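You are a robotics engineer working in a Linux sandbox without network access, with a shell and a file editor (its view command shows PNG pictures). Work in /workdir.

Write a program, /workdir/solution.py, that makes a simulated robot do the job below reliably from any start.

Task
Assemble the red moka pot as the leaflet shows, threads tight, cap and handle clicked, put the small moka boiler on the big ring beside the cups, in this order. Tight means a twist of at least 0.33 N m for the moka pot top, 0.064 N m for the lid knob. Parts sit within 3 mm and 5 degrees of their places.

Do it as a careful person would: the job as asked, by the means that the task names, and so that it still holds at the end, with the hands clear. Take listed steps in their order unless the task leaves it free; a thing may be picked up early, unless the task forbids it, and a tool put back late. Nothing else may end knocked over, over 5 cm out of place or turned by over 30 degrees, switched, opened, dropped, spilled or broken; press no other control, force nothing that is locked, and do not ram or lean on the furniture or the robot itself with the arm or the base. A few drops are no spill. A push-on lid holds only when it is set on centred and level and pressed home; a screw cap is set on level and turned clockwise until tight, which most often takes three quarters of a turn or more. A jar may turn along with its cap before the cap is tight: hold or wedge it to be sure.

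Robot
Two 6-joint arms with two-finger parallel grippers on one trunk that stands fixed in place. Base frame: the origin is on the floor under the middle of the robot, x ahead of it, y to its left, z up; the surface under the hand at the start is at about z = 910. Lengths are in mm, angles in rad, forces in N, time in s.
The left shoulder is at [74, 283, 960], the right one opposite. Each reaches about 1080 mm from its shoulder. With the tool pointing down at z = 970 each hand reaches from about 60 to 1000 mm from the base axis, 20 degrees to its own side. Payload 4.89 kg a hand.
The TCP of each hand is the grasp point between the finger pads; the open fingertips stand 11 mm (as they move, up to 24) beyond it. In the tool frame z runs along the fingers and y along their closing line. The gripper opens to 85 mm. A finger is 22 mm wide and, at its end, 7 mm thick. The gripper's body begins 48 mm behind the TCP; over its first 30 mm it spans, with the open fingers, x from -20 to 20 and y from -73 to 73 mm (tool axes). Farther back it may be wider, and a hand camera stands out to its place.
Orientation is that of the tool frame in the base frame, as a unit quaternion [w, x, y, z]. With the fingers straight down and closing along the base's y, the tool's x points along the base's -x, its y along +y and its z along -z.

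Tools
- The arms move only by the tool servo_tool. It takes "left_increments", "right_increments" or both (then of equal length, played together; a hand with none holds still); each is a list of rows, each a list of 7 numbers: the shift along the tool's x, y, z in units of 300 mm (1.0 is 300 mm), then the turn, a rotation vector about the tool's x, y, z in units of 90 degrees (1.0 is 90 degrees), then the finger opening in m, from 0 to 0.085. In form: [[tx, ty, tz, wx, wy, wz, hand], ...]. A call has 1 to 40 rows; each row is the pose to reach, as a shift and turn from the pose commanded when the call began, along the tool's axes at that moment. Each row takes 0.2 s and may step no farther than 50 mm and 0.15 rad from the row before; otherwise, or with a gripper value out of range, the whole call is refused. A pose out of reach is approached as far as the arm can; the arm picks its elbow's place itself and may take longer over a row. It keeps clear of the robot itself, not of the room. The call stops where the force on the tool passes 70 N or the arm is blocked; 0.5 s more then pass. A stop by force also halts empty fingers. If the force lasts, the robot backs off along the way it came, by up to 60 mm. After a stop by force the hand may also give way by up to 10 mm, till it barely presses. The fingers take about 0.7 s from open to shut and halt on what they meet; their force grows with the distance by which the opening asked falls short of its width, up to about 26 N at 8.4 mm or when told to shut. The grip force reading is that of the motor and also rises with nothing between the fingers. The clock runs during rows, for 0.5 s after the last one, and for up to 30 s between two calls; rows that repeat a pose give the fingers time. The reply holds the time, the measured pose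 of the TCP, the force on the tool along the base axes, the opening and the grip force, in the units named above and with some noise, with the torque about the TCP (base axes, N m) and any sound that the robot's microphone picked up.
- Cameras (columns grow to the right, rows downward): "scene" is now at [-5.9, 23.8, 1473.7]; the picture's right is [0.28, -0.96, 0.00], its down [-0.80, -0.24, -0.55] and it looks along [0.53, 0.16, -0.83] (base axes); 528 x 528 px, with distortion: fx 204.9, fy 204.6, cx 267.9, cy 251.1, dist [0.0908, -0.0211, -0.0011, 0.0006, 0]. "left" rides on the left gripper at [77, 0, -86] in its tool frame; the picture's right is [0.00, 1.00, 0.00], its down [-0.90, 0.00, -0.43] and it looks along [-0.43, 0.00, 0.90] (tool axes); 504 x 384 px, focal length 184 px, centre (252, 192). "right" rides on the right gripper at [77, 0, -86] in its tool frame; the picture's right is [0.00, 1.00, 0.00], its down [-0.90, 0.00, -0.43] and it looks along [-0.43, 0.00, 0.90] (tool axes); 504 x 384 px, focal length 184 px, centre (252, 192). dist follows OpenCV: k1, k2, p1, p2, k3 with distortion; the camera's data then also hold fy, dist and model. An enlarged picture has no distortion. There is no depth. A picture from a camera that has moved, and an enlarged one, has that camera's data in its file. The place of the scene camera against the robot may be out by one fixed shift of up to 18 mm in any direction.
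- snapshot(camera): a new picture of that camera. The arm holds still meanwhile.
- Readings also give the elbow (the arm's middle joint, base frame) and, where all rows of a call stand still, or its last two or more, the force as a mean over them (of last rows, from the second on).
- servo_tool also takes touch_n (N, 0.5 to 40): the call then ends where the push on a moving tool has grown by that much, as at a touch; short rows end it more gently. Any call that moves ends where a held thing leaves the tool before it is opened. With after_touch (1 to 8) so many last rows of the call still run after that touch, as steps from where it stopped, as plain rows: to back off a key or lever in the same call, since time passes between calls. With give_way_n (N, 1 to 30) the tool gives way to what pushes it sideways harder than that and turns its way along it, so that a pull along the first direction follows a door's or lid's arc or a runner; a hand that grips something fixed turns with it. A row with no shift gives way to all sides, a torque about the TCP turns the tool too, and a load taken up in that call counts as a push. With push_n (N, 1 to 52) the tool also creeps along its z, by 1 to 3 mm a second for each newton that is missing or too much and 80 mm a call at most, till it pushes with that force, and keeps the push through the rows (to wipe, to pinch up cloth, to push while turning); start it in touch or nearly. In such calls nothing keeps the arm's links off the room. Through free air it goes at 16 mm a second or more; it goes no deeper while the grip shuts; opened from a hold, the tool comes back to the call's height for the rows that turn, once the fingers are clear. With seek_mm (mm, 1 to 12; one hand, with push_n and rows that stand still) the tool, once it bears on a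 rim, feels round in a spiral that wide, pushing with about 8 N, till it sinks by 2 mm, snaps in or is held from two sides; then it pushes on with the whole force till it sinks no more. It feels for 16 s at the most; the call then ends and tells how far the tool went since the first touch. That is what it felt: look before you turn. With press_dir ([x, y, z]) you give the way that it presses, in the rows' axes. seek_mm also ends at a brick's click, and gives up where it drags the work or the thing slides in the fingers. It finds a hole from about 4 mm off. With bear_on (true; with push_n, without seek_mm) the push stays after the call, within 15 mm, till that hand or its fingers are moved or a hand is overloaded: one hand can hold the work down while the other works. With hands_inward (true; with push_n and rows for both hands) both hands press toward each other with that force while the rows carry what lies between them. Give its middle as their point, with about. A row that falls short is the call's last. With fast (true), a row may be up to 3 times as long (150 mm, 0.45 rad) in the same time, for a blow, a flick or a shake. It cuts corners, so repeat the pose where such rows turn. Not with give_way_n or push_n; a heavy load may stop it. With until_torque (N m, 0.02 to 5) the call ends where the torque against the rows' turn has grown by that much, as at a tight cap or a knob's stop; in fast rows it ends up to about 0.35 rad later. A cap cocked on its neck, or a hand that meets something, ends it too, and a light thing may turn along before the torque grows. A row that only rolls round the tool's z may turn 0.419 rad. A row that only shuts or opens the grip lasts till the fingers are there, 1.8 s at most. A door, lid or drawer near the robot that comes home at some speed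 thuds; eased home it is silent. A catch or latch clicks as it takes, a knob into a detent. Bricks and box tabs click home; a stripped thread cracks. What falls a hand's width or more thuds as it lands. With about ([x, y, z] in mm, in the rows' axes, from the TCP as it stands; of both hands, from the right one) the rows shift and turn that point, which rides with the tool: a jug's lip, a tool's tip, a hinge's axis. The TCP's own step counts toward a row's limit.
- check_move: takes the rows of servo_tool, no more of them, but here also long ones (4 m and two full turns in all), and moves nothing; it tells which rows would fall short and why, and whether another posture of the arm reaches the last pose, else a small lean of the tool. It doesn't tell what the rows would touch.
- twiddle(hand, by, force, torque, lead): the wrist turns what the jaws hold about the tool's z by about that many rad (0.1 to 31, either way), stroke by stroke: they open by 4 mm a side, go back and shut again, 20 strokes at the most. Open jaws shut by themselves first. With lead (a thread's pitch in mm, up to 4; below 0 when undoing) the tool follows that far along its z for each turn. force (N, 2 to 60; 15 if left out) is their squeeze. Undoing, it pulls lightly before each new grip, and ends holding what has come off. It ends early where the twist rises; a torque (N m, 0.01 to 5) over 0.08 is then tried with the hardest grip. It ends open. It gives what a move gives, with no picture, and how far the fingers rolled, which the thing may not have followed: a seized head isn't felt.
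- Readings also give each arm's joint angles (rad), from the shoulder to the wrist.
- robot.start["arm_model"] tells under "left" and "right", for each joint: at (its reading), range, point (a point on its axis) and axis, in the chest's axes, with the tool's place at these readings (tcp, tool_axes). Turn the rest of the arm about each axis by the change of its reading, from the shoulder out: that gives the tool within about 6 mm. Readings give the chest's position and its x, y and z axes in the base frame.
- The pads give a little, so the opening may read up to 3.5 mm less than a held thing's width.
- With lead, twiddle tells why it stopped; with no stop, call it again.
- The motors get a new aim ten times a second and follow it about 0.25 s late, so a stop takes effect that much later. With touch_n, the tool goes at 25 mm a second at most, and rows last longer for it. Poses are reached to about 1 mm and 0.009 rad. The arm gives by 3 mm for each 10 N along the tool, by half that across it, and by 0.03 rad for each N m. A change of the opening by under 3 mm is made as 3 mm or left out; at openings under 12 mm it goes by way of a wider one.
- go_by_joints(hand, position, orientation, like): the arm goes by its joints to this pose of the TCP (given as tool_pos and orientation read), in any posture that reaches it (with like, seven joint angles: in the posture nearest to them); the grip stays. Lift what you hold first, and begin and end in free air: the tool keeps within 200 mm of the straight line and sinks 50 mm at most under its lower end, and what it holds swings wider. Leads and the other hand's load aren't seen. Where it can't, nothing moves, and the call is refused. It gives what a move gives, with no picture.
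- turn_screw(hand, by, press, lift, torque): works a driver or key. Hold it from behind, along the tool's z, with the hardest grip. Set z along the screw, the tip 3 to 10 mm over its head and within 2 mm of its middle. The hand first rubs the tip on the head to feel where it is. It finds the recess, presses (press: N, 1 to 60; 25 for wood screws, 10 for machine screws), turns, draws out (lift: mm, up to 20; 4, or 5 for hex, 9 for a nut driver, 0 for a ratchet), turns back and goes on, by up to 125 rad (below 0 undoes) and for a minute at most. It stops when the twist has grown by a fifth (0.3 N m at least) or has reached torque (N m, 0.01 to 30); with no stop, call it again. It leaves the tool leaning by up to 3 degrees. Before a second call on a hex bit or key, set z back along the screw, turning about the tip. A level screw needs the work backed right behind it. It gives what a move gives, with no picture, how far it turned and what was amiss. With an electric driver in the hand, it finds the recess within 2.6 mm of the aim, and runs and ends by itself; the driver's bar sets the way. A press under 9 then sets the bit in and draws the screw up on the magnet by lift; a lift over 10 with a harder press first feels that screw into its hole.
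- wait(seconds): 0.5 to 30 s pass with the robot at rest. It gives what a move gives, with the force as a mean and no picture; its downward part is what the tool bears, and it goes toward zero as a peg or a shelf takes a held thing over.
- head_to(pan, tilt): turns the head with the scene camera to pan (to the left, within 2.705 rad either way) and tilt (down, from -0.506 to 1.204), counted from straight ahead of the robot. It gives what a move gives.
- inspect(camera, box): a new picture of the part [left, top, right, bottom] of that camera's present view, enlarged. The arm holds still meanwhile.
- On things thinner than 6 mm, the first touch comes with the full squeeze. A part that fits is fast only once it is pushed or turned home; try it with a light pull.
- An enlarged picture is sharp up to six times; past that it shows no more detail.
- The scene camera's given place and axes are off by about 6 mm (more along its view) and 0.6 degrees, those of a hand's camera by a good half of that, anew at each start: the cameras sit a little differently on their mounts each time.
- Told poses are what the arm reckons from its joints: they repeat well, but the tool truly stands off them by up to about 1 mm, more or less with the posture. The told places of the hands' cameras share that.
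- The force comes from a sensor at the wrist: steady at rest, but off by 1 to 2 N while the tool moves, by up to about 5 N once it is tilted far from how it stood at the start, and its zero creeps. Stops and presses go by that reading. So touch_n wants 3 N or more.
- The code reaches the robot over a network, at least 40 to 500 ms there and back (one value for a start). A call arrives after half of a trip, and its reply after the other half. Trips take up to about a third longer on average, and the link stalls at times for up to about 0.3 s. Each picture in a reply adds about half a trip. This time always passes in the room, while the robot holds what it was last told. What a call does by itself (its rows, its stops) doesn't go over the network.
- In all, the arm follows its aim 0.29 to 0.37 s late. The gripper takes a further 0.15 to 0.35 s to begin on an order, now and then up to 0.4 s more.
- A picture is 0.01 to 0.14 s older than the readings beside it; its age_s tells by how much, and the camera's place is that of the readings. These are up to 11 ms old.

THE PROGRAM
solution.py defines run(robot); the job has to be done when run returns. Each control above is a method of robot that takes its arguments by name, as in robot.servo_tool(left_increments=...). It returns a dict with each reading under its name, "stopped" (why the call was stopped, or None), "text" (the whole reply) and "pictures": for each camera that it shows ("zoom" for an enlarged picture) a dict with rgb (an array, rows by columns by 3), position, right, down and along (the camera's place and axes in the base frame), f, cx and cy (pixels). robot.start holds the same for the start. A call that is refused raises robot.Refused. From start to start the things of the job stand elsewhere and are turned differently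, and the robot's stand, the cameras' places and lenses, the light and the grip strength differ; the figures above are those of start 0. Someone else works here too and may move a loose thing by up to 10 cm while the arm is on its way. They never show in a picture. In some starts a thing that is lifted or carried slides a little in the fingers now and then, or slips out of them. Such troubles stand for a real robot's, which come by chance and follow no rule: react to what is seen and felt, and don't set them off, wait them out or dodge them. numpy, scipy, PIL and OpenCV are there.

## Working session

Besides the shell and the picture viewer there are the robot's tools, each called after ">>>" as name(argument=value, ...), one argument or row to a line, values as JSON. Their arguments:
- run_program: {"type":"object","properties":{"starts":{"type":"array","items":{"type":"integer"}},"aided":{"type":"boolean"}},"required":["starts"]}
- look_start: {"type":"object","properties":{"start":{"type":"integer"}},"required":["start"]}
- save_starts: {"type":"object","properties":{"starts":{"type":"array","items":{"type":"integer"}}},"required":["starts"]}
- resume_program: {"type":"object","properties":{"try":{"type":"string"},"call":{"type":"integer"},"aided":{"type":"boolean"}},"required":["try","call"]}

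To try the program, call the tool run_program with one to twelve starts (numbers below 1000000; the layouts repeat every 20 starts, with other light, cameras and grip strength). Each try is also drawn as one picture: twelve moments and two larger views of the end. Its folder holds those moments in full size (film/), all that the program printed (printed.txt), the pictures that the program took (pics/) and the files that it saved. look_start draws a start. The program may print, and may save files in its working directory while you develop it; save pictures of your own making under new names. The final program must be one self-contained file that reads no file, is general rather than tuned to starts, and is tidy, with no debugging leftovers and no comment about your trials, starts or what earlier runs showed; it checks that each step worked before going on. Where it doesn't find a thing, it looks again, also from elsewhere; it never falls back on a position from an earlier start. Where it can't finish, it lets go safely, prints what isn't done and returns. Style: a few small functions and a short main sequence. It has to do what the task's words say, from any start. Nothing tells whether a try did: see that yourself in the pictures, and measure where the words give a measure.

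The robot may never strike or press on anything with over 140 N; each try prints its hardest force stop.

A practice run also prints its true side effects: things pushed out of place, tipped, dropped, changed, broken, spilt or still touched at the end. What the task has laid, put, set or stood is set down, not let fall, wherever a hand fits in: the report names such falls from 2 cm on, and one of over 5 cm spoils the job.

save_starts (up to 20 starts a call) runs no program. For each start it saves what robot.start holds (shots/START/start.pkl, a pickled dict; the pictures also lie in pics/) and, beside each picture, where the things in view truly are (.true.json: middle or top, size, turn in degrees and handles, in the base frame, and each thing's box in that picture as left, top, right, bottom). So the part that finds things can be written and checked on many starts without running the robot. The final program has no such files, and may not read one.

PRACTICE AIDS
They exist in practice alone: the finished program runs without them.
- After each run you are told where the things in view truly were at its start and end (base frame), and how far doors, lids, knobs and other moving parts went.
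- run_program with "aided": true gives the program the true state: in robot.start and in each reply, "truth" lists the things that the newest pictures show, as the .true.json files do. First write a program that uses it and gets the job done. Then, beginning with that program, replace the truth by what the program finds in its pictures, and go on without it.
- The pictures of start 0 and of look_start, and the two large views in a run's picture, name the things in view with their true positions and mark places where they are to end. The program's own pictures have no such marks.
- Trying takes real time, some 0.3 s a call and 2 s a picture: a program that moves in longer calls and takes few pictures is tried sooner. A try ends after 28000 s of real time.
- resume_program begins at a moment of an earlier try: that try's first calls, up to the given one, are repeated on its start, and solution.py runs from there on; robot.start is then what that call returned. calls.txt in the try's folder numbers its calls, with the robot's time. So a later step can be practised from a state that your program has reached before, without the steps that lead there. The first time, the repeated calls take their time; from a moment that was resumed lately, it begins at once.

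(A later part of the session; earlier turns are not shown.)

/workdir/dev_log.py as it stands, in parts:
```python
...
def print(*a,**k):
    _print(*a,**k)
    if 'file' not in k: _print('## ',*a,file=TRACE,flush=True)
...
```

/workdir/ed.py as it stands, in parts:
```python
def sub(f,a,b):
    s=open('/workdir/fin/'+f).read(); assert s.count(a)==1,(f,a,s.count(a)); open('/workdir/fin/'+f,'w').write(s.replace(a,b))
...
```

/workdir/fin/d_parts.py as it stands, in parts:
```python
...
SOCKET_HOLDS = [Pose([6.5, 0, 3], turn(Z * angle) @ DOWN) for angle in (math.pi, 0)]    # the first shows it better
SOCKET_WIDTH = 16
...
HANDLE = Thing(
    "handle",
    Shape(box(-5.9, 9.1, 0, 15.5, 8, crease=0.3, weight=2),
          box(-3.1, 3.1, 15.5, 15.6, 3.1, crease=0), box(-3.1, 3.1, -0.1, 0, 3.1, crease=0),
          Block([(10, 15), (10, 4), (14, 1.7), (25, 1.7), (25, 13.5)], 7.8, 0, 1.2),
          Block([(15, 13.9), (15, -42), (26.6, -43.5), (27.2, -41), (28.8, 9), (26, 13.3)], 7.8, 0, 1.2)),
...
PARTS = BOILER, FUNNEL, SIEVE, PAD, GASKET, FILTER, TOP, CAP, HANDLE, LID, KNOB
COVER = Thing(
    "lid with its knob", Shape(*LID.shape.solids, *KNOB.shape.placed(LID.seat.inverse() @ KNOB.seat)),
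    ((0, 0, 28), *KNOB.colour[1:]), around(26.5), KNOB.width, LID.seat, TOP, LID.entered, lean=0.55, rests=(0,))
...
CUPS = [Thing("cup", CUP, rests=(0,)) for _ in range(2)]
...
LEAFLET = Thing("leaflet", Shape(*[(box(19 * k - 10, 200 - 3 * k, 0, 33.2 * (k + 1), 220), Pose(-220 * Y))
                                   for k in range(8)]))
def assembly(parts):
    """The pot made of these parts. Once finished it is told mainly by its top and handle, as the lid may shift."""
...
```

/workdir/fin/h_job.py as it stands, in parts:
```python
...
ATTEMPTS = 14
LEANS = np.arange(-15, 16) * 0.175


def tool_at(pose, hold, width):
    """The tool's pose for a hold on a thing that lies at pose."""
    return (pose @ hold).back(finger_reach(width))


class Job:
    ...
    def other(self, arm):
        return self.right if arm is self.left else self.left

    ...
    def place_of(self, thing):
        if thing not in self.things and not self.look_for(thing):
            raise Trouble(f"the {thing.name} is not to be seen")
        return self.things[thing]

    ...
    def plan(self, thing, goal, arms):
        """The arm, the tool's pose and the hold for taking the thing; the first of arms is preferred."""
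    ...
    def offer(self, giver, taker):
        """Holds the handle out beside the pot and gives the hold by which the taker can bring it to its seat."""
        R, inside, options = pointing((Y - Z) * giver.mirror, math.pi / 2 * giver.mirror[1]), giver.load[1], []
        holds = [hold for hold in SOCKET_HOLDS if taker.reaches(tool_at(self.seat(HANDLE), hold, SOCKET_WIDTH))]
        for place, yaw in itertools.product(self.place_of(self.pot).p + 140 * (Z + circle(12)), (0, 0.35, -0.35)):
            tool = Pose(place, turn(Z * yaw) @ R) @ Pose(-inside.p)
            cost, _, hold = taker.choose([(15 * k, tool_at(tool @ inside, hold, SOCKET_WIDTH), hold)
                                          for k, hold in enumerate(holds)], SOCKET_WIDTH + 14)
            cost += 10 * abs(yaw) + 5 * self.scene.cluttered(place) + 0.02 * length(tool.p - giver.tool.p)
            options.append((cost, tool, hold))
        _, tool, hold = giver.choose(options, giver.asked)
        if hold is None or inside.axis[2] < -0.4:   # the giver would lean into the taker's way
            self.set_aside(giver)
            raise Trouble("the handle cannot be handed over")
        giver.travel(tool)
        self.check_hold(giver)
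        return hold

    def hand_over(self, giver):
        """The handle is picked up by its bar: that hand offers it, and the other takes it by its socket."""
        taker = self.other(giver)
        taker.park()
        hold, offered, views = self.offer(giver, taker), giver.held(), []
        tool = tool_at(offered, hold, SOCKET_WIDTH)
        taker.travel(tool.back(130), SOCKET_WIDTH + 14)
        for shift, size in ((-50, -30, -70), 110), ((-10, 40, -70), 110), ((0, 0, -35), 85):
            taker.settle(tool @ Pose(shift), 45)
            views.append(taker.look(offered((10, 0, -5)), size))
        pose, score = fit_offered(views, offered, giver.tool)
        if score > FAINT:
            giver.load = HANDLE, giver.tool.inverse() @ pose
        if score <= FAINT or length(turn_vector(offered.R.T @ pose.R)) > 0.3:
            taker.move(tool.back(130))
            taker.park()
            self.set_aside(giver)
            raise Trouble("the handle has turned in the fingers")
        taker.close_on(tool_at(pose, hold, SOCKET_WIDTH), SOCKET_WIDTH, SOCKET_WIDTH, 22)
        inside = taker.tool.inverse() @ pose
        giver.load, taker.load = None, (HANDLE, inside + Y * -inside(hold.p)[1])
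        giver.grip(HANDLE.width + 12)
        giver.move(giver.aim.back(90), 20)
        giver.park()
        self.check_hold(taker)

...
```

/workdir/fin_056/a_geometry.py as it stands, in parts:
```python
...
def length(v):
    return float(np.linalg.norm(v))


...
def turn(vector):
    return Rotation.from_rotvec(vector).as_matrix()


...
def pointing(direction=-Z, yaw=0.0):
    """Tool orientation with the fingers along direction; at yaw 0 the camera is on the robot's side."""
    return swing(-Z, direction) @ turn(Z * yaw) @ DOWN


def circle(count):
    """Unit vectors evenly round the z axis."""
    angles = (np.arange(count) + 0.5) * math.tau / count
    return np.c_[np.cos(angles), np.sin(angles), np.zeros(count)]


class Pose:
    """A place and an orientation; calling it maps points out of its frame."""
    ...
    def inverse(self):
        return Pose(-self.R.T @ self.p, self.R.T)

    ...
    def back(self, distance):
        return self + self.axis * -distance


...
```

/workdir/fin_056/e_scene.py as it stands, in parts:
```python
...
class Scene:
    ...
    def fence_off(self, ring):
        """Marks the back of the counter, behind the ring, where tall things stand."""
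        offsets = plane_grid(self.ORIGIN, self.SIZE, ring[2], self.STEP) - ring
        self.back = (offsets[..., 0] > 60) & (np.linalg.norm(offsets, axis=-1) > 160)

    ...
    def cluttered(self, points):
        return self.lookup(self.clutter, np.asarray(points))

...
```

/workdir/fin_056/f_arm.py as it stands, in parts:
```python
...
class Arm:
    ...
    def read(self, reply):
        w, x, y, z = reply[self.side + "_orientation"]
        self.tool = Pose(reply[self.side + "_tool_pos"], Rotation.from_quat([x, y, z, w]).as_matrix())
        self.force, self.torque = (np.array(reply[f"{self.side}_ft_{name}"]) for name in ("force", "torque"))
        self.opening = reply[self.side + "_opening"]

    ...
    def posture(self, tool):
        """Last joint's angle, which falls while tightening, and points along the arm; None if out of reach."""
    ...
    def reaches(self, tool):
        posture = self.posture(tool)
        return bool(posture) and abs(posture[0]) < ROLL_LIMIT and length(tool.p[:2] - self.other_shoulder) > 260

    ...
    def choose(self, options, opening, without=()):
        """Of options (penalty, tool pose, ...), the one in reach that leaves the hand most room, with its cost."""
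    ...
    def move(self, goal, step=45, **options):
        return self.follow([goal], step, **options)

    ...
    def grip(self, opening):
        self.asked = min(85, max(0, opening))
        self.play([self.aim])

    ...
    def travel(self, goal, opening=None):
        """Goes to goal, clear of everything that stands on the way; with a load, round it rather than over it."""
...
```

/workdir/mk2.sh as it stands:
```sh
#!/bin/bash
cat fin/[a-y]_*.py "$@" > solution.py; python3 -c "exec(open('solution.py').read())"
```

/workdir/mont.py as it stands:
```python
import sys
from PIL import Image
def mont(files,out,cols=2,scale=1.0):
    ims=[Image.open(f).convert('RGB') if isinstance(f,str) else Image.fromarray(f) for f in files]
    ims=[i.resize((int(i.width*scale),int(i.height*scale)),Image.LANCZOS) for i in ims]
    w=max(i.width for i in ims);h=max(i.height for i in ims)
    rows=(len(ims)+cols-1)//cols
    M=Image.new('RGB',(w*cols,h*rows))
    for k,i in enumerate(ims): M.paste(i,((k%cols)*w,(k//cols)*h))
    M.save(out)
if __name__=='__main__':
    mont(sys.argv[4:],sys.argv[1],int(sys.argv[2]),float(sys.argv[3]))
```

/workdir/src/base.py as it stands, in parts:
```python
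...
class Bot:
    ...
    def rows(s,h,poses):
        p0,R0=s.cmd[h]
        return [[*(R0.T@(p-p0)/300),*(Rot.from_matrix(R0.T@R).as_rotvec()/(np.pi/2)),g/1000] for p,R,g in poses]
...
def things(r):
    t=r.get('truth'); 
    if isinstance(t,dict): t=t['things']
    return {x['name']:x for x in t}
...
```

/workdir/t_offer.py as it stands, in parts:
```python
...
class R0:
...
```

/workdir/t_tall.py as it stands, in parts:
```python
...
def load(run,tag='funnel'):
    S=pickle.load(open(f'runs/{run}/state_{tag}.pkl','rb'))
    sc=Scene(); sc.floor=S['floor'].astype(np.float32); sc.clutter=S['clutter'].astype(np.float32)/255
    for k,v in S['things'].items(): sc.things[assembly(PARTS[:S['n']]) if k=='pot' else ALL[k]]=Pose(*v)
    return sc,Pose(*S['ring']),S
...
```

```bash
cd /workdir; export OMP_NUM_THREADS=1 OPENBLAS_NUM_THREADS=1; cat ed.py; cat off.py | head -30; ./mk2.sh; python3 t_offer.py
```

```text
def sub(f,a,b):
    s=open('/workdir/fin/'+f).read(); assert s.count(a)==1,(f,a,s.count(a)); open('/workdir/fin/'+f,'w').write(s.replace(a,b))
def between(f,a,b,new):
    s=open('/workdir/fin/'+f).read(); assert s.count(a)==1,(f,a,s.count(a)); i=s.index(a); j=s.index(b,i)
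    open('/workdir/fin/'+f,'w').write(s[:i]+new+s[j:])
import glob,pickle,sys,json
from PIL import Image
from mont import mont
exec('\n'.join(open(f).read() for f in sorted(glob.glob('/workdir/fin/[a-y]_*.py'))))
np.set_printoptions(precision=2,suppress=True,linewidth=200)
BY={p.name:p for p in PARTS}
def mkview(d,files):
    v=View.__new__(View); v.eye,v.axes,v.f,v.centre,v.white=d['eye'],d['axes'],d['f'],d['centre'],d['white']
    v.hand=d['hand'] and (Pose(*d['hand'][:2]),d['hand'][2]); v.rgb=np.array(Image.open(files[d['n']]).convert('RGB')); return v
def entries(pattern,kind=None,name=None):
    for run in sorted(glob.glob('/workdir/runs/'+pattern)):
        if not glob.glob(run+'/log.pkl'): continue
        files=sorted(glob.glob(run+'/pics/*_zoom.png'),key=lambda f:int(f.split('/')[-1].split('_')[0]))
        for e in pickle.load(open(run+'/log.pkl','rb')):
            if kind in (None,e['kind']) and name in (None,e['name']):
                e['V']=[mkview(d,files) for d in e['views']]; e['pose']=Pose(e['p'],e['R']); e['run']=run.split('/')[-1]; yield e
def overlay(shape,v,pose,tag='',n=80):
    im=(255*(v.rgb/255.)**0.75).astype(np.uint8); o=Outline(shape,[v],pose)
    for q in (v.project(o.pivot+o.seen[0][1]) if o.seen else []): cv2.circle(im,(int(round(q[0])),int(round(q[1]))),1,(0,255,0),-1)
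    cv2.putText(im,tag,(5,22),0,.7,(255,255,0),2); return im
045_start100 right lean -0.0 hold 0 [ 414.  -19. 1049.] yaw 0.0 rolls [np.float64(-2.74), np.float64(-3.05), np.float64(-2.95), np.float64(-2.8)] 1.32 0.3
045_start101 right lean -0.0 hold 0 [ 392.  -71. 1048.] yaw 0.0 rolls [np.float64(-2.57), np.float64(-2.85), np.float64(-2.73), np.float64(-2.62)] 1.5 0.3
045_start102 right lean 0.0 hold 0 [ 482.  -11. 1049.] yaw 0.0 rolls [np.float64(-2.81), np.float64(-3.09), np.float64(-3.01), np.float64(-2.87)] 1.33 0.4
045_start103 right lean 0.0 hold 0 [ 387.  -91. 1051.] yaw 0.0 rolls [np.float64(-2.52), np.float64(-2.78), np.float64(-2.65), np.float64(-2.56)] 1.58 0.3
045_start104 right lean -0.0 hold 0 [ 436. -111. 1049.] yaw 0.0 rolls [np.float64(-2.53), np.float64(-2.76), np.float64(-2.65), np.float64(-2.56)] 1.65 0.3
045_start105 right lean 0.0 hold 0 [ 317.  -96. 1049.] yaw 0.0 rolls [np.float64(-2.41), np.float64(-2.68), np.float64(-2.53), np.float64(-2.45)] 1.6 0.4
045_start106 right lean 0.0 hold 0 [ 402.  -14. 1051.] yaw 0.0 rolls [np.float64(-2.74), np.float64(-3.07), np.float64(-2.96), np.float64(-2.8)] 1.29 0.3
045_start107 right lean 0.0 hold 0 [ 427.  -72. 1048.] yaw 0.0 rolls [np.float64(-2.61), np.float64(-2.87), np.float64(-2.76), np.float64(-2.65)] 1.51 0.4
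045_start108 right lean 0.0 hold 0 [ 466. -161. 1049.] yaw 0.0 rolls [np.float64(-2.46), np.float64(-2.65), np.float64(-2.55), np.float64(-2.49)] 1.81 0.5
045_start109 right lean 0.0 hold 0 [ 513.   58. 1049.] yaw -0.35 rolls [np.float64(2.79), np.float64(2.59), np.float64(2.59), np.float64(2.73)] 0.71 0.5
045_start110 right lean -0.0 hold 0 [ 517.  -86. 1049.] yaw 0.0 rolls [np.float64(-2.66), np.float64(-2.88), np.float64(-2.79), np.float64(-2.7)] 1.56 0.4
045_start111 right lean 0.0 hold 0 [ 433.  -48. 1049.] yaw 0.0 rolls [np.float64(-2.67), np.float64(-2.95), np.float64(-2.85), np.float64(-2.72)] 1.43 0.5
047_start112 right lean 0.0 hold 0 [ 450.  -83. 1049.] yaw 0.0 rolls [np.float64(-2.6), np.float64(-2.85), np.float64(-2.75), np.float64(-2.64)] 1.55 0.5
047_start113 right lean 0.0 hold 0 [ 578.  -13. 1049.] yaw 0.0 rolls [np.float64(-2.86), np.float64(-3.09), np.float64(-3.03), np.float64(-2.91)] 1.38 0.5
047_start114 right lean 0.0 hold 0 [ 565. -144. 1048.] yaw 0.0 rolls [np.float64(-2.58), np.float64(-2.77), np.float64(-2.68), np.float64(-2.61)] 1.72 0.4
047_start115 right lean 0.0 hold 0 [ 430. -182. 1050.] yaw 0.0 rolls [np.float64(-2.39), np.float64(-2.57), np.float64(-2.46), np.float64(-2.41)] 1.91 0.3
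047_start116 right lean -0.0 hold 0 [ 310.  -48. 1049.] yaw 0.0 rolls [np.float64(-2.53), np.float64(-2.88), np.float64(-2.72), np.float64(-2.58)] 1.36 0.3
047_start117 right lean -0.0 hold 0 [ 621. -120. 1049.] yaw 0.0 rolls [np.float64(-2.66), np.float64(-2.85), np.float64(-2.78), np.float64(-2.7)] 1.65 0.3
047_start118 right lean 0.0 hold 0 [ 532.    8. 1049.] yaw -0.35 rolls [np.float64(2.91), np.float64(2.7), np.float64(2.71), np.float64(2.85)] 0.83 0.3
047_start124 right lean -0.0 hold 0 [ 340.  -13. 1050.] yaw 0.0 rolls [np.float64(-2.68), np.float64(-3.06), np.float64(-2.93), np.float64(-2.74)] 1.24 0.4
047_start125 right lean 0.0 hold 0 [ 323.  -92. 1050.] yaw 0.0 rolls [np.float64(-2.43), np.float64(-2.7), np.float64(-2.55), np.float64(-2.46)] 1.59 0.5
047_start129 right lean 0.0 hold 0 [ 475.  193. 1049.] yaw 0.0 rolls [np.float64(2.82), np.float64(2.54), np.float64(2.53), np.float64(2.74)] 0.87 0.5
047_start136 right lean 0.0 hold 0 [ 341. -111. 1050.] yaw 0.0 rolls [np.float64(-2.41), np.float64(-2.66), np.float64(-2.52), np.float64(-2.44)] 1.67 0.5
050_start119 right lean -0.0 hold 0 [ 483. -106. 1049.] yaw 0.0 rolls [np.float64(-2.58), np.float64(-2.81), np.float64(-2.71), np.float64(-2.62)] 1.62 0.5
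```

```bash
cd /workdir; export OMP_NUM_THREADS=1 OPENBLAS_NUM_THREADS=1; python3 - <<'E'
from ed import *
sub('h_job.py','''            cost, _, hold = taker.choose([(15 * k, tool_at(tool @ inside, hold, SOCKET_WIDTH), hold)
                                          for k, hold in enumerate(holds)], SOCKET_WIDTH + 14)
''','''            grips = [(15 * k, tool_at(tool @ inside, hold, SOCKET_WIDTH), hold) for k, hold in enumerate(holds)]
            cost, _, hold = taker.choose([grip for grip in grips if taker.reaches(grip[1].back(RUN_UP))],
                                         SOCKET_WIDTH + 14)
''')
sub('h_job.py','taker.travel(tool.back(130), SOCKET_WIDTH + 14)','taker.travel(tool.back(RUN_UP), SOCKET_WIDTH + 14)')
sub('h_job.py','taker.move(tool.back(130))','taker.move(tool.back(RUN_UP))')
sub('h_job.py','LEANS = np.arange(-15, 16) * 0.175\n','LEANS = np.arange(-15, 16) * 0.175\nRUN_UP = 130    # from where a hand comes in to take something from the other one\n')
E
python3 t_offer.py | sed 's/np.float64//g'
```

```text
045_start100 right lean -0.0 hold 0 [ 414.  179. 1049.] yaw 0.0 rolls [(2.81), (2.49), (2.47), (2.72)] 0.83 0.3
045_start101 right lean -0.0 hold 0 [ 392.  -71. 1048.] yaw 0.0 rolls [(-2.57), (-2.85), (-2.73), (-2.62)] 1.5 0.5
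045_start102 right lean 0.0 hold 0 [ 383.  160. 1049.] yaw 0.0 rolls [(2.86), (2.5), (2.48), (2.76)] 0.83 0.3
045_start103 right lean 0.0 hold 0 [ 387.  -91. 1051.] yaw 0.0 rolls [(-2.52), (-2.78), (-2.65), (-2.56)] 1.58 0.3
045_start104 right lean -0.0 hold 0 [ 436. -111. 1049.] yaw 0.0 rolls [(-2.53), (-2.76), (-2.65), (-2.56)] 1.65 0.3
045_start105 right lean 0.0 hold 0 [ 317.  -96. 1049.] yaw 0.0 rolls [(-2.41), (-2.68), (-2.53), (-2.45)] 1.6 0.3
045_start106 right lean 0.0 hold 0 [ 465.  -50. 1051.] yaw 0.0 rolls [(-2.7), (-2.96), (-2.86), (-2.74)] 1.44 0.4
045_start107 right lean 0.0 hold 0 [ 427.  -72. 1048.] yaw 0.0 rolls [(-2.61), (-2.87), (-2.76), (-2.65)] 1.51 0.3
045_start108 right lean 0.0 hold 0 [ 466. -161. 1049.] yaw 0.0 rolls [(-2.46), (-2.65), (-2.55), (-2.49)] 1.81 0.5
045_start109 right lean 0.0 hold 0 [ 513.   58. 1049.] yaw -0.35 rolls [(2.79), (2.59), (2.59), (2.73)] 0.71 0.3
045_start110 right lean -0.0 hold 0 [ 517.  -86. 1049.] yaw 0.0 rolls [(-2.66), (-2.88), (-2.79), (-2.7)] 1.56 0.3
045_start111 right lean 0.0 hold 0 [ 433.  -48. 1049.] yaw 0.0 rolls [(-2.67), (-2.95), (-2.85), (-2.72)] 1.43 0.5
047_start112 right lean 0.0 hold 0 [ 450.  -83. 1049.] yaw 0.0 rolls [(-2.6), (-2.85), (-2.75), (-2.64)] 1.55 0.5
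047_start113 right lean 0.0 hold 0 [ 479.  158. 1049.] yaw 0.0 rolls [(2.93), (2.64), (2.65), (2.86)] 0.93 0.5
047_start114 right lean 0.0 hold 0 [ 565. -144. 1048.] yaw 0.0 rolls [(-2.58), (-2.77), (-2.68), (-2.61)] 1.72 0.5
047_start115 right lean 0.0 hold 0 [ 430. -182. 1050.] yaw 0.0 rolls [(-2.39), (-2.57), (-2.46), (-2.41)] 1.91 0.4
047_start116 right lean -0.0 hold 0 [ 310.  -48. 1049.] yaw 0.0 rolls [(-2.53), (-2.88), (-2.72), (-2.58)] 1.36 0.5
047_start117 right lean -0.0 hold 0 [ 621. -120. 1049.] yaw 0.0 rolls [(-2.66), (-2.85), (-2.78), (-2.7)] 1.65 0.4
047_start118 right lean 0.0 hold 0 [ 532.    8. 1049.] yaw -0.35 rolls [(2.91), (2.7), (2.71), (2.85)] 0.83 0.4
047_start124 right lean -0.0 hold 0 [ 439. -112. 1050.] yaw 0.0 rolls [(-2.53), (-2.76), (-2.65), (-2.56)] 1.65 0.4
047_start125 right lean 0.0 hold 0 [ 323.  -92. 1050.] yaw 0.0 rolls [(-2.43), (-2.7), (-2.55), (-2.46)] 1.59 0.3
047_start129 right lean 0.0 hold 0 [ 475.  193. 1049.] yaw 0.0 rolls [(2.82), (2.54), (2.53), (2.74)] 0.87 0.3
047_start136 right lean 0.0 hold 0 [ 341. -111. 1050.] yaw 0.0 rolls [(-2.41), (-2.66), (-2.52), (-2.44)] 1.67 0.3
050_start119 right lean -0.0 hold 0 [ 483. -106. 1049.] yaw 0.0 rolls [(-2.58), (-2.81), (-2.71), (-2.62)] 1.62 0.3
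```

```bash
cd /workdir; export OMP_NUM_THREADS=1 OPENBLAS_NUM_THREADS=1; cat > t_offer2.py <<'E'
exec(open('t_offer.py').read().split('for f in')[0])
for f in [glob.glob(f'runs/04[57]_start{s}/state_handle.pkl')[0] for s in (100,102,113,118,109)]:
    S=pickle.load(open(f,'rb')); j=Job(R0); j.built=list(PARTS[:8]); j.pot=assembly(j.built)
    j.scene.floor,j.scene.clutter=S['floor'].astype(np.float32),S['clutter'].astype(np.float32)/255; j.ring=Pose(*S['ring']); j.scene.fence_off(j.ring.p)
    for k,v in S['things'].items(): j.things[j.pot if k=='pot' else [*PARTS,*CUPS,LEAFLET,COVER][k]]=Pose(*v)
    giver,tool,hold=j.plan(HANDLE,None,j.arms[::-1]); giver.tool=giver.aim=tool+Z*15; giver.asked=3.5
    giver.load=HANDLE,tool.inverse()@j.things.pop(HANDLE); taker=j.other(giver); self=j
    print(f,'pot',j.place_of(j.pot).p.round())
    R, inside = pointing((Y - Z) * giver.mirror, math.pi / 2 * giver.mirror[1]), giver.load[1]; rows=[]
    for place, yaw in itertools.product(self.place_of(self.pot).p + 140 * (Z + circle(12)), (0, 0.35, -0.35,0.7,-0.7)):
        tool = Pose(place, turn(Z * yaw) @ R) @ Pose(-inside.p)
        tt=tool_at(tool @ inside, SOCKET_HOLDS[0], SOCKET_WIDTH)
        c=taker.choose([(0,tt,0)],30)[0]; g=giver.choose([(0,tool,0)],3.5)[0]
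        ro=[round(float(p[0]),2) if (p:=taker.posture(x)) else None for x in (tt,tt.back(130))]
        rows.append((c+g+5 * self.scene.cluttered(place) + 0.02 * length(tool.p - giver.tool.p),place[:2].round(),yaw,round(c,1),round(g,1),ro,giver.posture(tool) and round(float(giver.posture(tool)[0]),2)))
    for r in sorted(rows,key=lambda r:r[0])[:14]: print('  ',round(float(r[0]),1),*r[1:])
E
python3 t_offer2.py
```

```text
runs/045_start100/state_handle.pkl pot [513.  80. 909.]
   2.4 [414. -19.] -0.7 0.2 0.1 [2.62, 2.45] 0.37
   2.7 [414. -19.] 0 0.3 0.2 [-2.74, -3.05] 1.32
   2.8 [414. -19.] 0.35 0.3 0.2 [-2.25, -2.5] 1.79
   3.0 [414. -19.] 0.7 0.2 0.2 [-1.83, -1.92] 2.17
   3.2 [378.  44.] -0.7 0.2 0.1 [2.5, 2.33] 0.2
   3.3 [378.  44.] -0.35 0.3 0.1 [2.88, 2.6] 0.62
   3.6 [378.  44.] 0.35 0.3 0.2 [-2.41, -2.81] 1.58
   3.8 [378.  44.] 0.7 0.2 0.2 [-1.93, None] 2.01
   4.9 [477. -55.] -0.7 0.2 0.1 [2.65, 2.49] 0.51
   5.4 [477. -55.] 0.35 0.3 0.2 [-2.23, -2.41] 1.91
   5.5 [477. -55.] 0.7 0.2 0.2 [-1.83, -1.9] 2.27
   5.6 [414. 179.] -0.7 0.2 0.1 [2.2, 2.09] 0.06
   5.7 [414. 179.] -0.35 0.3 0.1 [2.47, 2.27] 0.42
   5.7 [612. -19.] 0.35 0.3 0.2 [-2.38, -2.57] 1.87
runs/045_start102/state_handle.pkl pot [518. 124. 909.]
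   3.4 [419.  25.] -0.7 0.2 0.1 [2.52, 2.36] 0.28
   3.5 [482. -11.] -0.7 0.2 0.1 [2.56, 2.41] 0.41
   3.5 [419.  25.] -0.35 0.3 0.1 [2.92, 2.66] 0.71
   3.7 [482. -11.] -0.35 0.3 0.1 [2.98, 2.75] 0.85
   3.9 [419.  25.] 0.35 0.3 0.2 [-2.37, -2.69] 1.67
   4.0 [482. -11.] 0 0.3 0.2 [-2.81, -3.09] 1.33
   4.1 [419.  25.] 0.7 0.2 0.2 [-1.92, -2.08] 2.08
   4.1 [482. -11.] 0.35 0.3 0.2 [-2.32, -2.55] 1.8
   4.3 [482. -11.] 0.7 0.2 0.2 [-1.9, -2.01] 2.19
   4.3 [383.  88.] -0.7 0.2 0.1 [2.4, 2.24] 0.14
   4.4 [383.  88.] -0.35 0.3 0.1 [2.74, 2.48] 0.53
   4.8 [383.  88.] 0.35 0.3 0.2 [-2.58, -3.09] 1.47
   5.0 [383.  88.] 0.7 0.2 0.2 [-2.07, None] 1.92
   5.7 [383. 160.] -0.7 0.2 0.1 [2.24, 2.11] 0.04
runs/047_start113/state_handle.pkl pot [614. 122. 909.]
   2.4 [578. -13.] -0.7 0.2 0.1 [2.52, 2.4] 0.47
   2.6 [578. -13.] -0.35 0.3 0.1 [2.93, 2.74] 0.9
   2.6 [515.  23.] -0.7 0.2 0.1 [2.49, 2.35] 0.37
   2.6 [515.  23.] -0.35 0.3 0.1 [2.88, 2.67] 0.78
   2.9 [515.  23.] 0.35 0.3 0.2 [-2.43, -2.68] 1.74
   2.9 [578. -13.] 0 0.3 0.3 [-2.86, -3.09] 1.38
   3.0 [515.  23.] 0.7 0.2 0.2 [-1.99, -2.13] 2.14
   3.0 [578. -13.] 0.7 0.2 0.2 [-1.96, -2.06] 2.23
   3.3 [650. -13.] -0.7 0.2 0.1 [2.5, None] 0.5
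   3.7 [479.  86.] -0.7 0.2 0.1 [2.38, 2.25] 0.24
   3.7 [650. -13.] -0.35 0.3 0.3 [2.9, 2.73] 0.92
   3.7 [479.  86.] -0.35 0.3 0.1 [2.73, 2.52] 0.63
   3.9 [479.  86.] 0.35 0.3 0.2 [-2.6, -2.94] 1.57
   3.9 [650. -13.] 0.35 0.3 0.2 [-2.41, -2.59] 1.87
runs/047_start118/state_handle.pkl pot [631. 107. 909.]
   3.2 [532.   8.] -0.7 0.2 0.1 [2.51, 2.37] 0.41
   3.3 [532.   8.] -0.35 0.3 0.1 [2.91, 2.7] 0.83
   3.8 [532.   8.] 0.35 0.3 0.2 [-2.4, -2.63] 1.78
   3.9 [532.   8.] 0.7 0.2 0.2 [-1.97, -2.09] 2.18
   4.5 [595. -29.] -0.7 0.2 0.1 [2.54, 2.42] 0.5
   4.6 [667. -29.] -0.7 0.2 0.1 [2.52, None] 0.53
   4.7 [595. -29.] -0.35 0.3 0.1 [2.96, 2.77] 0.94
   5.2 [595. -29.] 0.35 0.3 0.2 [-2.36, -2.54] 1.88
   5.3 [595. -29.] 0.7 0.2 0.2 [-1.95, -2.04] 2.26
   5.4 [667. -29.] 0.35 0.3 0.2 [-2.39, -2.55] 1.9
   5.5 [667. -29.] 0.7 0.2 0.2 [-1.99, -2.07] 2.28
   6.6 [532. 206.] -0.7 0.2 0.1 [2.17, 2.08] 0.14
   6.6 [496. 143.] -0.7 0.2 0.1 [2.27, 2.16] 0.18
   6.7 [730.   8.] 0.35 0.3 0.2 [-2.48, -2.64] 1.85
runs/045_start109/state_handle.pkl pot [612. 157. 909.]
   3.0 [576.  22.] -0.7 0.2 0.1 [2.47, 2.35] 0.41
   3.1 [513.  58.] -0.7 0.2 0.1 [2.42, 2.3] 0.31
   3.2 [513.  58.] -0.35 0.3 0.1 [2.79, 2.59] 0.71
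   3.2 [576.  22.] -0.35 0.3 0.1 [2.86, 2.67] 0.82
   3.5 [513.  58.] 0.35 0.3 0.2 [-2.52, -2.81] 1.66
   3.6 [576.  22.] 0.35 0.3 0.2 [-2.45, -2.67] 1.77
   3.7 [513.  58.] 0.7 0.2 0.2 [-2.06, -2.24] 2.08
   3.8 [576.  22.] 0.7 0.2 0.2 [-2.02, -2.15] 2.17
   6.5 [477. 193.] -0.7 0.2 0.1 [2.18, 2.08] 0.1
   6.6 [513. 256.] -0.7 0.2 0.1 [2.09, 2.01] 0.08
   6.6 [477. 193.] -0.35 0.3 0.1 [2.46, 2.29] 0.46
   6.7 [513. 256.] -0.35 0.3 0.1 [2.34, 2.21] 0.42
   6.8 [477. 193.] 0 0.3 0.2 [2.82, 2.54] 0.87
   6.9 [513. 256.] 0 0.3 0.2 [2.66, 2.44] 0.81
```

```bash
cd /workdir; export OMP_NUM_THREADS=1 OPENBLAS_NUM_THREADS=1; python3 - <<'E'
from ed import *
sub('h_job.py','(0, 0.35, -0.35)):\n            tool = Pose(place, turn(Z * yaw) @ R)','(0, 0.35)):\n            tool = Pose(place, turn(Z * yaw * giver.mirror[1]) @ R)')
sub('h_job.py','cost += 10 * abs(yaw) + 5','cost += 3 * yaw + 5')
E
python3 t_offer.py | sed 's/np.float64//g'; cat fin/g_search.py
```

```text
045_start100 right lean -0.0 hold 0 [ 414.  -19. 1049.] yaw 0.35 rolls [(-2.25), (-2.5), (-2.32), (-2.28)] 1.79 0.2
045_start101 right lean -0.0 hold 0 [ 392.  -71. 1048.] yaw 0.0 rolls [(-2.57), (-2.85), (-2.73), (-2.62)] 1.5 0.3
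045_start102 right lean 0.0 hold 0 [ 419.   25. 1049.] yaw 0.35 rolls [(-2.37), (-2.69), (-2.51), (-2.41)] 1.67 0.2
045_start103 right lean 0.0 hold 0 [ 387.  -91. 1051.] yaw 0.0 rolls [(-2.52), (-2.78), (-2.65), (-2.56)] 1.58 0.3
045_start104 right lean -0.0 hold 0 [ 436. -111. 1049.] yaw 0.0 rolls [(-2.53), (-2.76), (-2.65), (-2.56)] 1.65 0.3
045_start105 right lean 0.0 hold 0 [ 317.  -96. 1049.] yaw 0.0 rolls [(-2.41), (-2.68), (-2.53), (-2.45)] 1.6 0.3
045_start106 right lean 0.0 hold 0 [ 465.  -50. 1051.] yaw 0.0 rolls [(-2.7), (-2.96), (-2.86), (-2.74)] 1.44 0.3
045_start107 right lean 0.0 hold 0 [ 427.  -72. 1048.] yaw 0.0 rolls [(-2.61), (-2.87), (-2.76), (-2.65)] 1.51 0.3
045_start108 right lean 0.0 hold 0 [ 466. -161. 1049.] yaw 0.0 rolls [(-2.46), (-2.65), (-2.55), (-2.49)] 1.81 0.2
045_start109 right lean 0.0 hold 0 [ 513.   58. 1049.] yaw 0.35 rolls [(-2.52), (-2.81), (-2.67), (-2.57)] 1.66 0.2
045_start110 right lean -0.0 hold 0 [ 517.  -86. 1049.] yaw 0.0 rolls [(-2.66), (-2.88), (-2.79), (-2.7)] 1.56 0.2
045_start111 right lean 0.0 hold 0 [ 433.  -48. 1049.] yaw 0.0 rolls [(-2.67), (-2.95), (-2.85), (-2.72)] 1.43 0.2
047_start112 right lean 0.0 hold 0 [ 450.  -83. 1049.] yaw 0.0 rolls [(-2.6), (-2.85), (-2.75), (-2.64)] 1.55 0.2
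047_start113 right lean 0.0 hold 0 [ 515.   23. 1049.] yaw 0.35 rolls [(-2.43), (-2.68), (-2.54), (-2.46)] 1.74 0.2
047_start114 right lean 0.0 hold 0 [ 565. -144. 1048.] yaw 0.0 rolls [(-2.58), (-2.77), (-2.68), (-2.61)] 1.72 0.2
047_start115 right lean 0.0 hold 0 [ 430. -182. 1050.] yaw 0.0 rolls [(-2.39), (-2.57), (-2.46), (-2.41)] 1.91 0.3
047_start116 right lean -0.0 hold 0 [ 310.  -48. 1049.] yaw 0.0 rolls [(-2.53), (-2.88), (-2.72), (-2.58)] 1.36 0.4
047_start117 right lean -0.0 hold 0 [ 621. -120. 1049.] yaw 0.0 rolls [(-2.66), (-2.85), (-2.78), (-2.7)] 1.65 0.4
047_start118 right lean 0.0 hold 0 [ 532.    8. 1049.] yaw 0.35 rolls [(-2.4), (-2.63), (-2.5), (-2.43)] 1.78 0.3
047_start124 right lean -0.0 hold 0 [ 574.  -76. 1050.] yaw 0.35 rolls [(-2.26), (-2.41), (-2.31), (-2.28)] 1.98 0.3
047_start125 right lean 0.0 hold 0 [ 323.  -92. 1050.] yaw 0.0 rolls [(-2.43), (-2.7), (-2.55), (-2.46)] 1.59 0.3
047_start129 right lean 0.0 hold 0 [ 511.   58. 1049.] yaw 0.35 rolls [(-2.52), (-2.81), (-2.67), (-2.56)] 1.66 0.3
047_start136 right lean 0.0 hold 0 [ 341. -111. 1050.] yaw 0.0 rolls [(-2.41), (-2.66), (-2.52), (-2.44)] 1.67 0.3
050_start119 right lean -0.0 hold 0 [ 483. -106. 1049.] yaw 0.0 rolls [(-2.58), (-2.81), (-2.71), (-2.62)] 1.62 0.3


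# ---------------------------------------------------------------- finding things

AREA = (260, 940), (-450, 640)
SURVEY = {  # place of the tool, its outward tilt and its yaw
    "left": [(400, 540, 1260, 0, 0), (500, 480, 1230, 0, 0), (650, 490, 1260, 0, 0), (580, 420, 1240, 0, 1.5),
             (420, 460, 1260, 0, 1.5), (620, 300, 1150, -0.4, 0), (480, 300, 1150, 0.4, 0), (540, 250, 1100, 0, -2.2),
             (520, 150, 1230, 0, -1.5), (640, 130, 1230, 0, 0), (450, 130, 1230, 0, 0), (480, -130, 1230, 0, 0)],
    "right": [(420, -400, 1280, 0, 0), (560, -420, 1280, 0, 0), (470, -270, 1240, 0, 0), (520, -100, 1230, 0, 1.5),
              (540, 50, 1100, 0, 2.2), (480, 50, 1150, 0.4, 0), (580, 30, 1150, -0.4, 0), (520, -50, 1230, 0, -1.5),
              (680, -100, 1230, 0, 0), (765, -60, 1250, 0.3, 0), (780, -250, 1250, 0.3, 0), (700, -300, 1250, 0, 0)]}
NUDGES = np.r_[np.zeros((1, 3)), circle(6)[[0, 3, 1, 4, 2, 5]], 1.9 * circle(12)[np.arange(12) * 5 % 12]]
FAINT, SEEN, SURE, CLEAR = 0.2, 0.28, 0.36, 0.45    # scores of a fit


def best(fits):
    return max(fits, key=lambda entry: entry[1], default=(None, 0))


def turned_to_post(shape, views, pose):
    """The pose, turned about its axis to where the views show the top's post, if that is clearly elsewhere."""
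    post = Shape(*(solid for solid in shape.solids if isinstance(solid[0], Block)), hiders=shape.hiders)

    def match(degrees, blur):
        return evidence(post, views, pose @ Pose(R=turn(Z * math.radians(degrees))), blur, 0)

    rough = max(range(0, 360, 6), key=lambda degrees: match(degrees, 1.2) * (1 if degrees else 1.6))
    fine = max(range(rough - 10, rough + 11), key=lambda degrees: match(degrees, 0.4))
    return pose @ Pose(R=turn(Z * math.radians(fine)))


def fit_thing(thing, views, pose, spread=3, tilt=0.15, shape=None, **options):
    """fit, for a thing that may be turned any way about its axis."""
    shape, spreads = shape or thing.shape, (spread, spread, 3, tilt, tilt)
    pose, score = fit(shape, views, pose, (*spreads, 0.1 * (thing is HANDLE)), **options)
    if thing.keyed and thing is not HANDLE and score > 0.15:
        turned = fit(shape, views, turned_to_post(shape, views, pose), (*spreads, 0.02), **options)
        if turned[1] > score - 0.02:
            return turned
    return pose, score


def sightings(thing, views, area, tilts, by_colour=True, count=8):
    """Poses at which the views may show the thing, with their scores."""
    levels = (COUNTER + 1, BOARD, BOARD + 8) if thing.shape.height < 8 else (COUNTER + 1, BOARD)
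    for tilt in tilts:
        rests = [spin.R @ turn(tilt) for spin in (SPINS if math.sin(length(tilt)) > 0.1 else SPINS[:1])]
        poses = search(thing.shape, views, area, rests, levels, by_colour and thing.colour)
        for pose in itertools.islice(poses, count):
            yield fit_thing(thing, nearest_views(views, pose(thing.shape.corners)), pose, blur=2, fine=0.5, starts=8)


def find_ring(views, cups):
    """The big hob ring that is nearest to the cups."""
    poses = itertools.islice(search(RING, views, ((560, 1050), (-800, 200)), [np.eye(3)], [COUNTER + 2]), 10)
    fits = [fit(RING, nearest_views(views, pose(RING.corners)), pose, (3, 3, 1, 0, 0, 0), blur=2, fine=0.5, starts=8)
            for pose in poses]
    rings = [(length(pose.p - cup.p), pose) for pose, score in fits if score > SURE for cup in cups]
    distance, ring = min(rings, key=lambda entry: entry[0], default=(math.inf, None))
    if distance > 400:
        raise Trouble("the big ring beside the cups is not to be seen")
    return ring


def find_leaflet(views):
    """The pose of the leaflet's near left corner, from the print on its sloping page."""
    slope = turn(Y * -math.pi / 3)
    page = plane_grid((20, -300), (55, 140), 0, 4) @ slope.T

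    def columns(pose):
        facing = [view for view in views if view.eye[1] < -200 and (view.eye - pose.p) @ pose.R @ slope[:, 2] > 60]
        return agreement(facing, pose(page)).mean(0)

    pose = max((Pose((x, -400, COUNTER), turn(Z * yaw)) for x in range(250, 660, 8) for yaw in np.arange(-6, 5) * 0.05),
               key=lambda pose: columns(pose).sum())
    match = columns(pose)
    peak = match.argmax()
    if match[peak] < 0.4:
        raise Trouble("the leaflet is not to be seen")
    return pose @ Pose(Y * page[0, peak + np.cumsum(match[peak:] - 0.4 * match[peak]).argmax()])


def fit_among(thing, views, pose, tilts, fits=()):
    """The fit that the views bear out best, of these and of the thing lying near pose at each of the tilts."""
    area = [(middle - 32, middle + 32) for middle in pose(thing.shape.middle)[:2]]
    starts = [best(sightings(thing, views, area, [tilt], by_colour=False, count=3))[0] for tilt in tilts]
    fits = [*fits, *(fit_thing(thing, views, start) for start in starts if start)]
    return max(fits, key=lambda entry: evidence(thing.shape, views, entry[0]), default=(pose, 0))


def fit_anyhow(thing, views, pose):
    """Where close views show the thing: at pose, or else near it."""
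    first, score = fit_thing(thing, views, pose)
    if score > CLEAR:
        return first, score
    rival = fit_among(thing, views, pose, thing.tilts(), [fit_thing(thing, views, pose, 8, 0.25, blur=3, starts=64)])
    return rival if rival[1] > score + 0.03 and evidence(thing.shape, views, rival[0]) > evidence(
        thing.shape, views, first) else (first, score)


def fit_in_hand(thing, view, pose, tool):
    """Where a view shows a held thing that may have slid in the fingers."""
    close = fit(thing.shape, [view], pose, (1, 0.5, 1, 0.02, 0.05, 0.02), tool.R, blur=1)
    far = fit(thing.shape, [view], pose, (5, 1, 5, 0.06, 0.25, 0.1), tool.R, starts=64)
    return far if far[1] > close[1] + 0.08 else close


def fit_offered(views, pose, tool):
    """Where the views show the handle, which may have swivelled between the fingers of the tool that holds it."""
    pivot = tool.back(6 - finger_reach(HANDLE.width))
    starts = [pivot @ Pose(R=turn(Y * angle)) @ pivot.inverse() @ pose for angle in np.arange(-4, 5) * 0.35]
    return best(fit(HANDLE.shape, views, start, (4, 1.5, 4, 0.03, 0.15, 0.03), tool.R) for start in starts)


def fit_on_pot(part, built, views, seat, askew):
    """Where the views show the part on the pot. Rims lower down, or of another colour, are not the part's."""
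    shape, middle = among(part, built), seat(part.shape.middle)
    fits = [fit_thing(part, views, seat + Z * part.loose / 2, 2, 0.1, shape)]
    for tilt in 0.4 * NUDGES[:7] if askew else ():
        start = Pose(middle + 8 * Z, turn(tilt) @ seat.R) @ Pose(-part.shape.middle)
        pose, score = fit_thing(part, views, start, 8, 0.2, shape, blur=3)
        fits.append((pose, score - 0.04))
    probe, low, high = part.colour
    slack = np.array([9, 9 if part is TOP else 0.08, 9])
    return best((pose, score) for pose, score in fits if pose(part.shape.middle)[2] > middle[2] - 2.2
                and coloured(views, pose([probe]), low - slack, high + slack)[0])


def find(scene, things, views):
    """Books the things that lie the usual way up; where several fit one place, the best fit takes it."""
    seen = {}
    for thing in things:
        scene.things.pop(thing, None)
        if thing.shape not in seen:
            seen[thing.shape] = [*sightings(thing, views, AREA, thing.tilts()[:1])]
    found = [(score, thing, pose) for thing in things for pose, score in seen[thing.shape]]
    for score, thing, pose in sorted(found, key=lambda entry: -entry[0]):
        if score > SEEN and thing not in scene.things and scene.vacant(thing, pose):
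            scene.things[thing] = pose


def candidates(scene, thing, views, area, by_colour):
    """Separate free places at which a lost thing may lie, the likeliest first."""
    found = [(score - 0.08 * scene.cluttered(pose(thing.shape.middle)), pose) for pose, score
             in sightings(thing, views, area, thing.tilts(), by_colour, 30) if scene.vacant(thing, pose)]
    poses = []
    for merit, pose in sorted(found, key=lambda entry: -entry[0]):
        if merit > 0.15 and all(length(pose(thing.shape.middle) - other(thing.shape.middle)) > 20 for other in poses):
            poses.append(pose)
    return poses
```

```bash
cd /workdir; python3 - <<'E'
from ed import *
sub('h_job.py','''            cost += 3 * yaw + 5 * self.scene.cluttered(place) + 0.02 * length(tool.p - giver.tool.p)
            options.append((cost, tool, hold))''','''            cost += 3 * yaw + 5 * self.scene.cluttered(place) + 0.02 * length(tool.p - giver.tool.p)
            options.append((cost + self.attempt * self.random.random(), tool, hold))''')
E
./mk2.sh; awk 'length>120' solution.py; grep -n -i "pickle\|open(\|truth\|debug" solution.py; wc -l solution.py; cp -r fin fin_058
```

```text
1683 solution.py
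```

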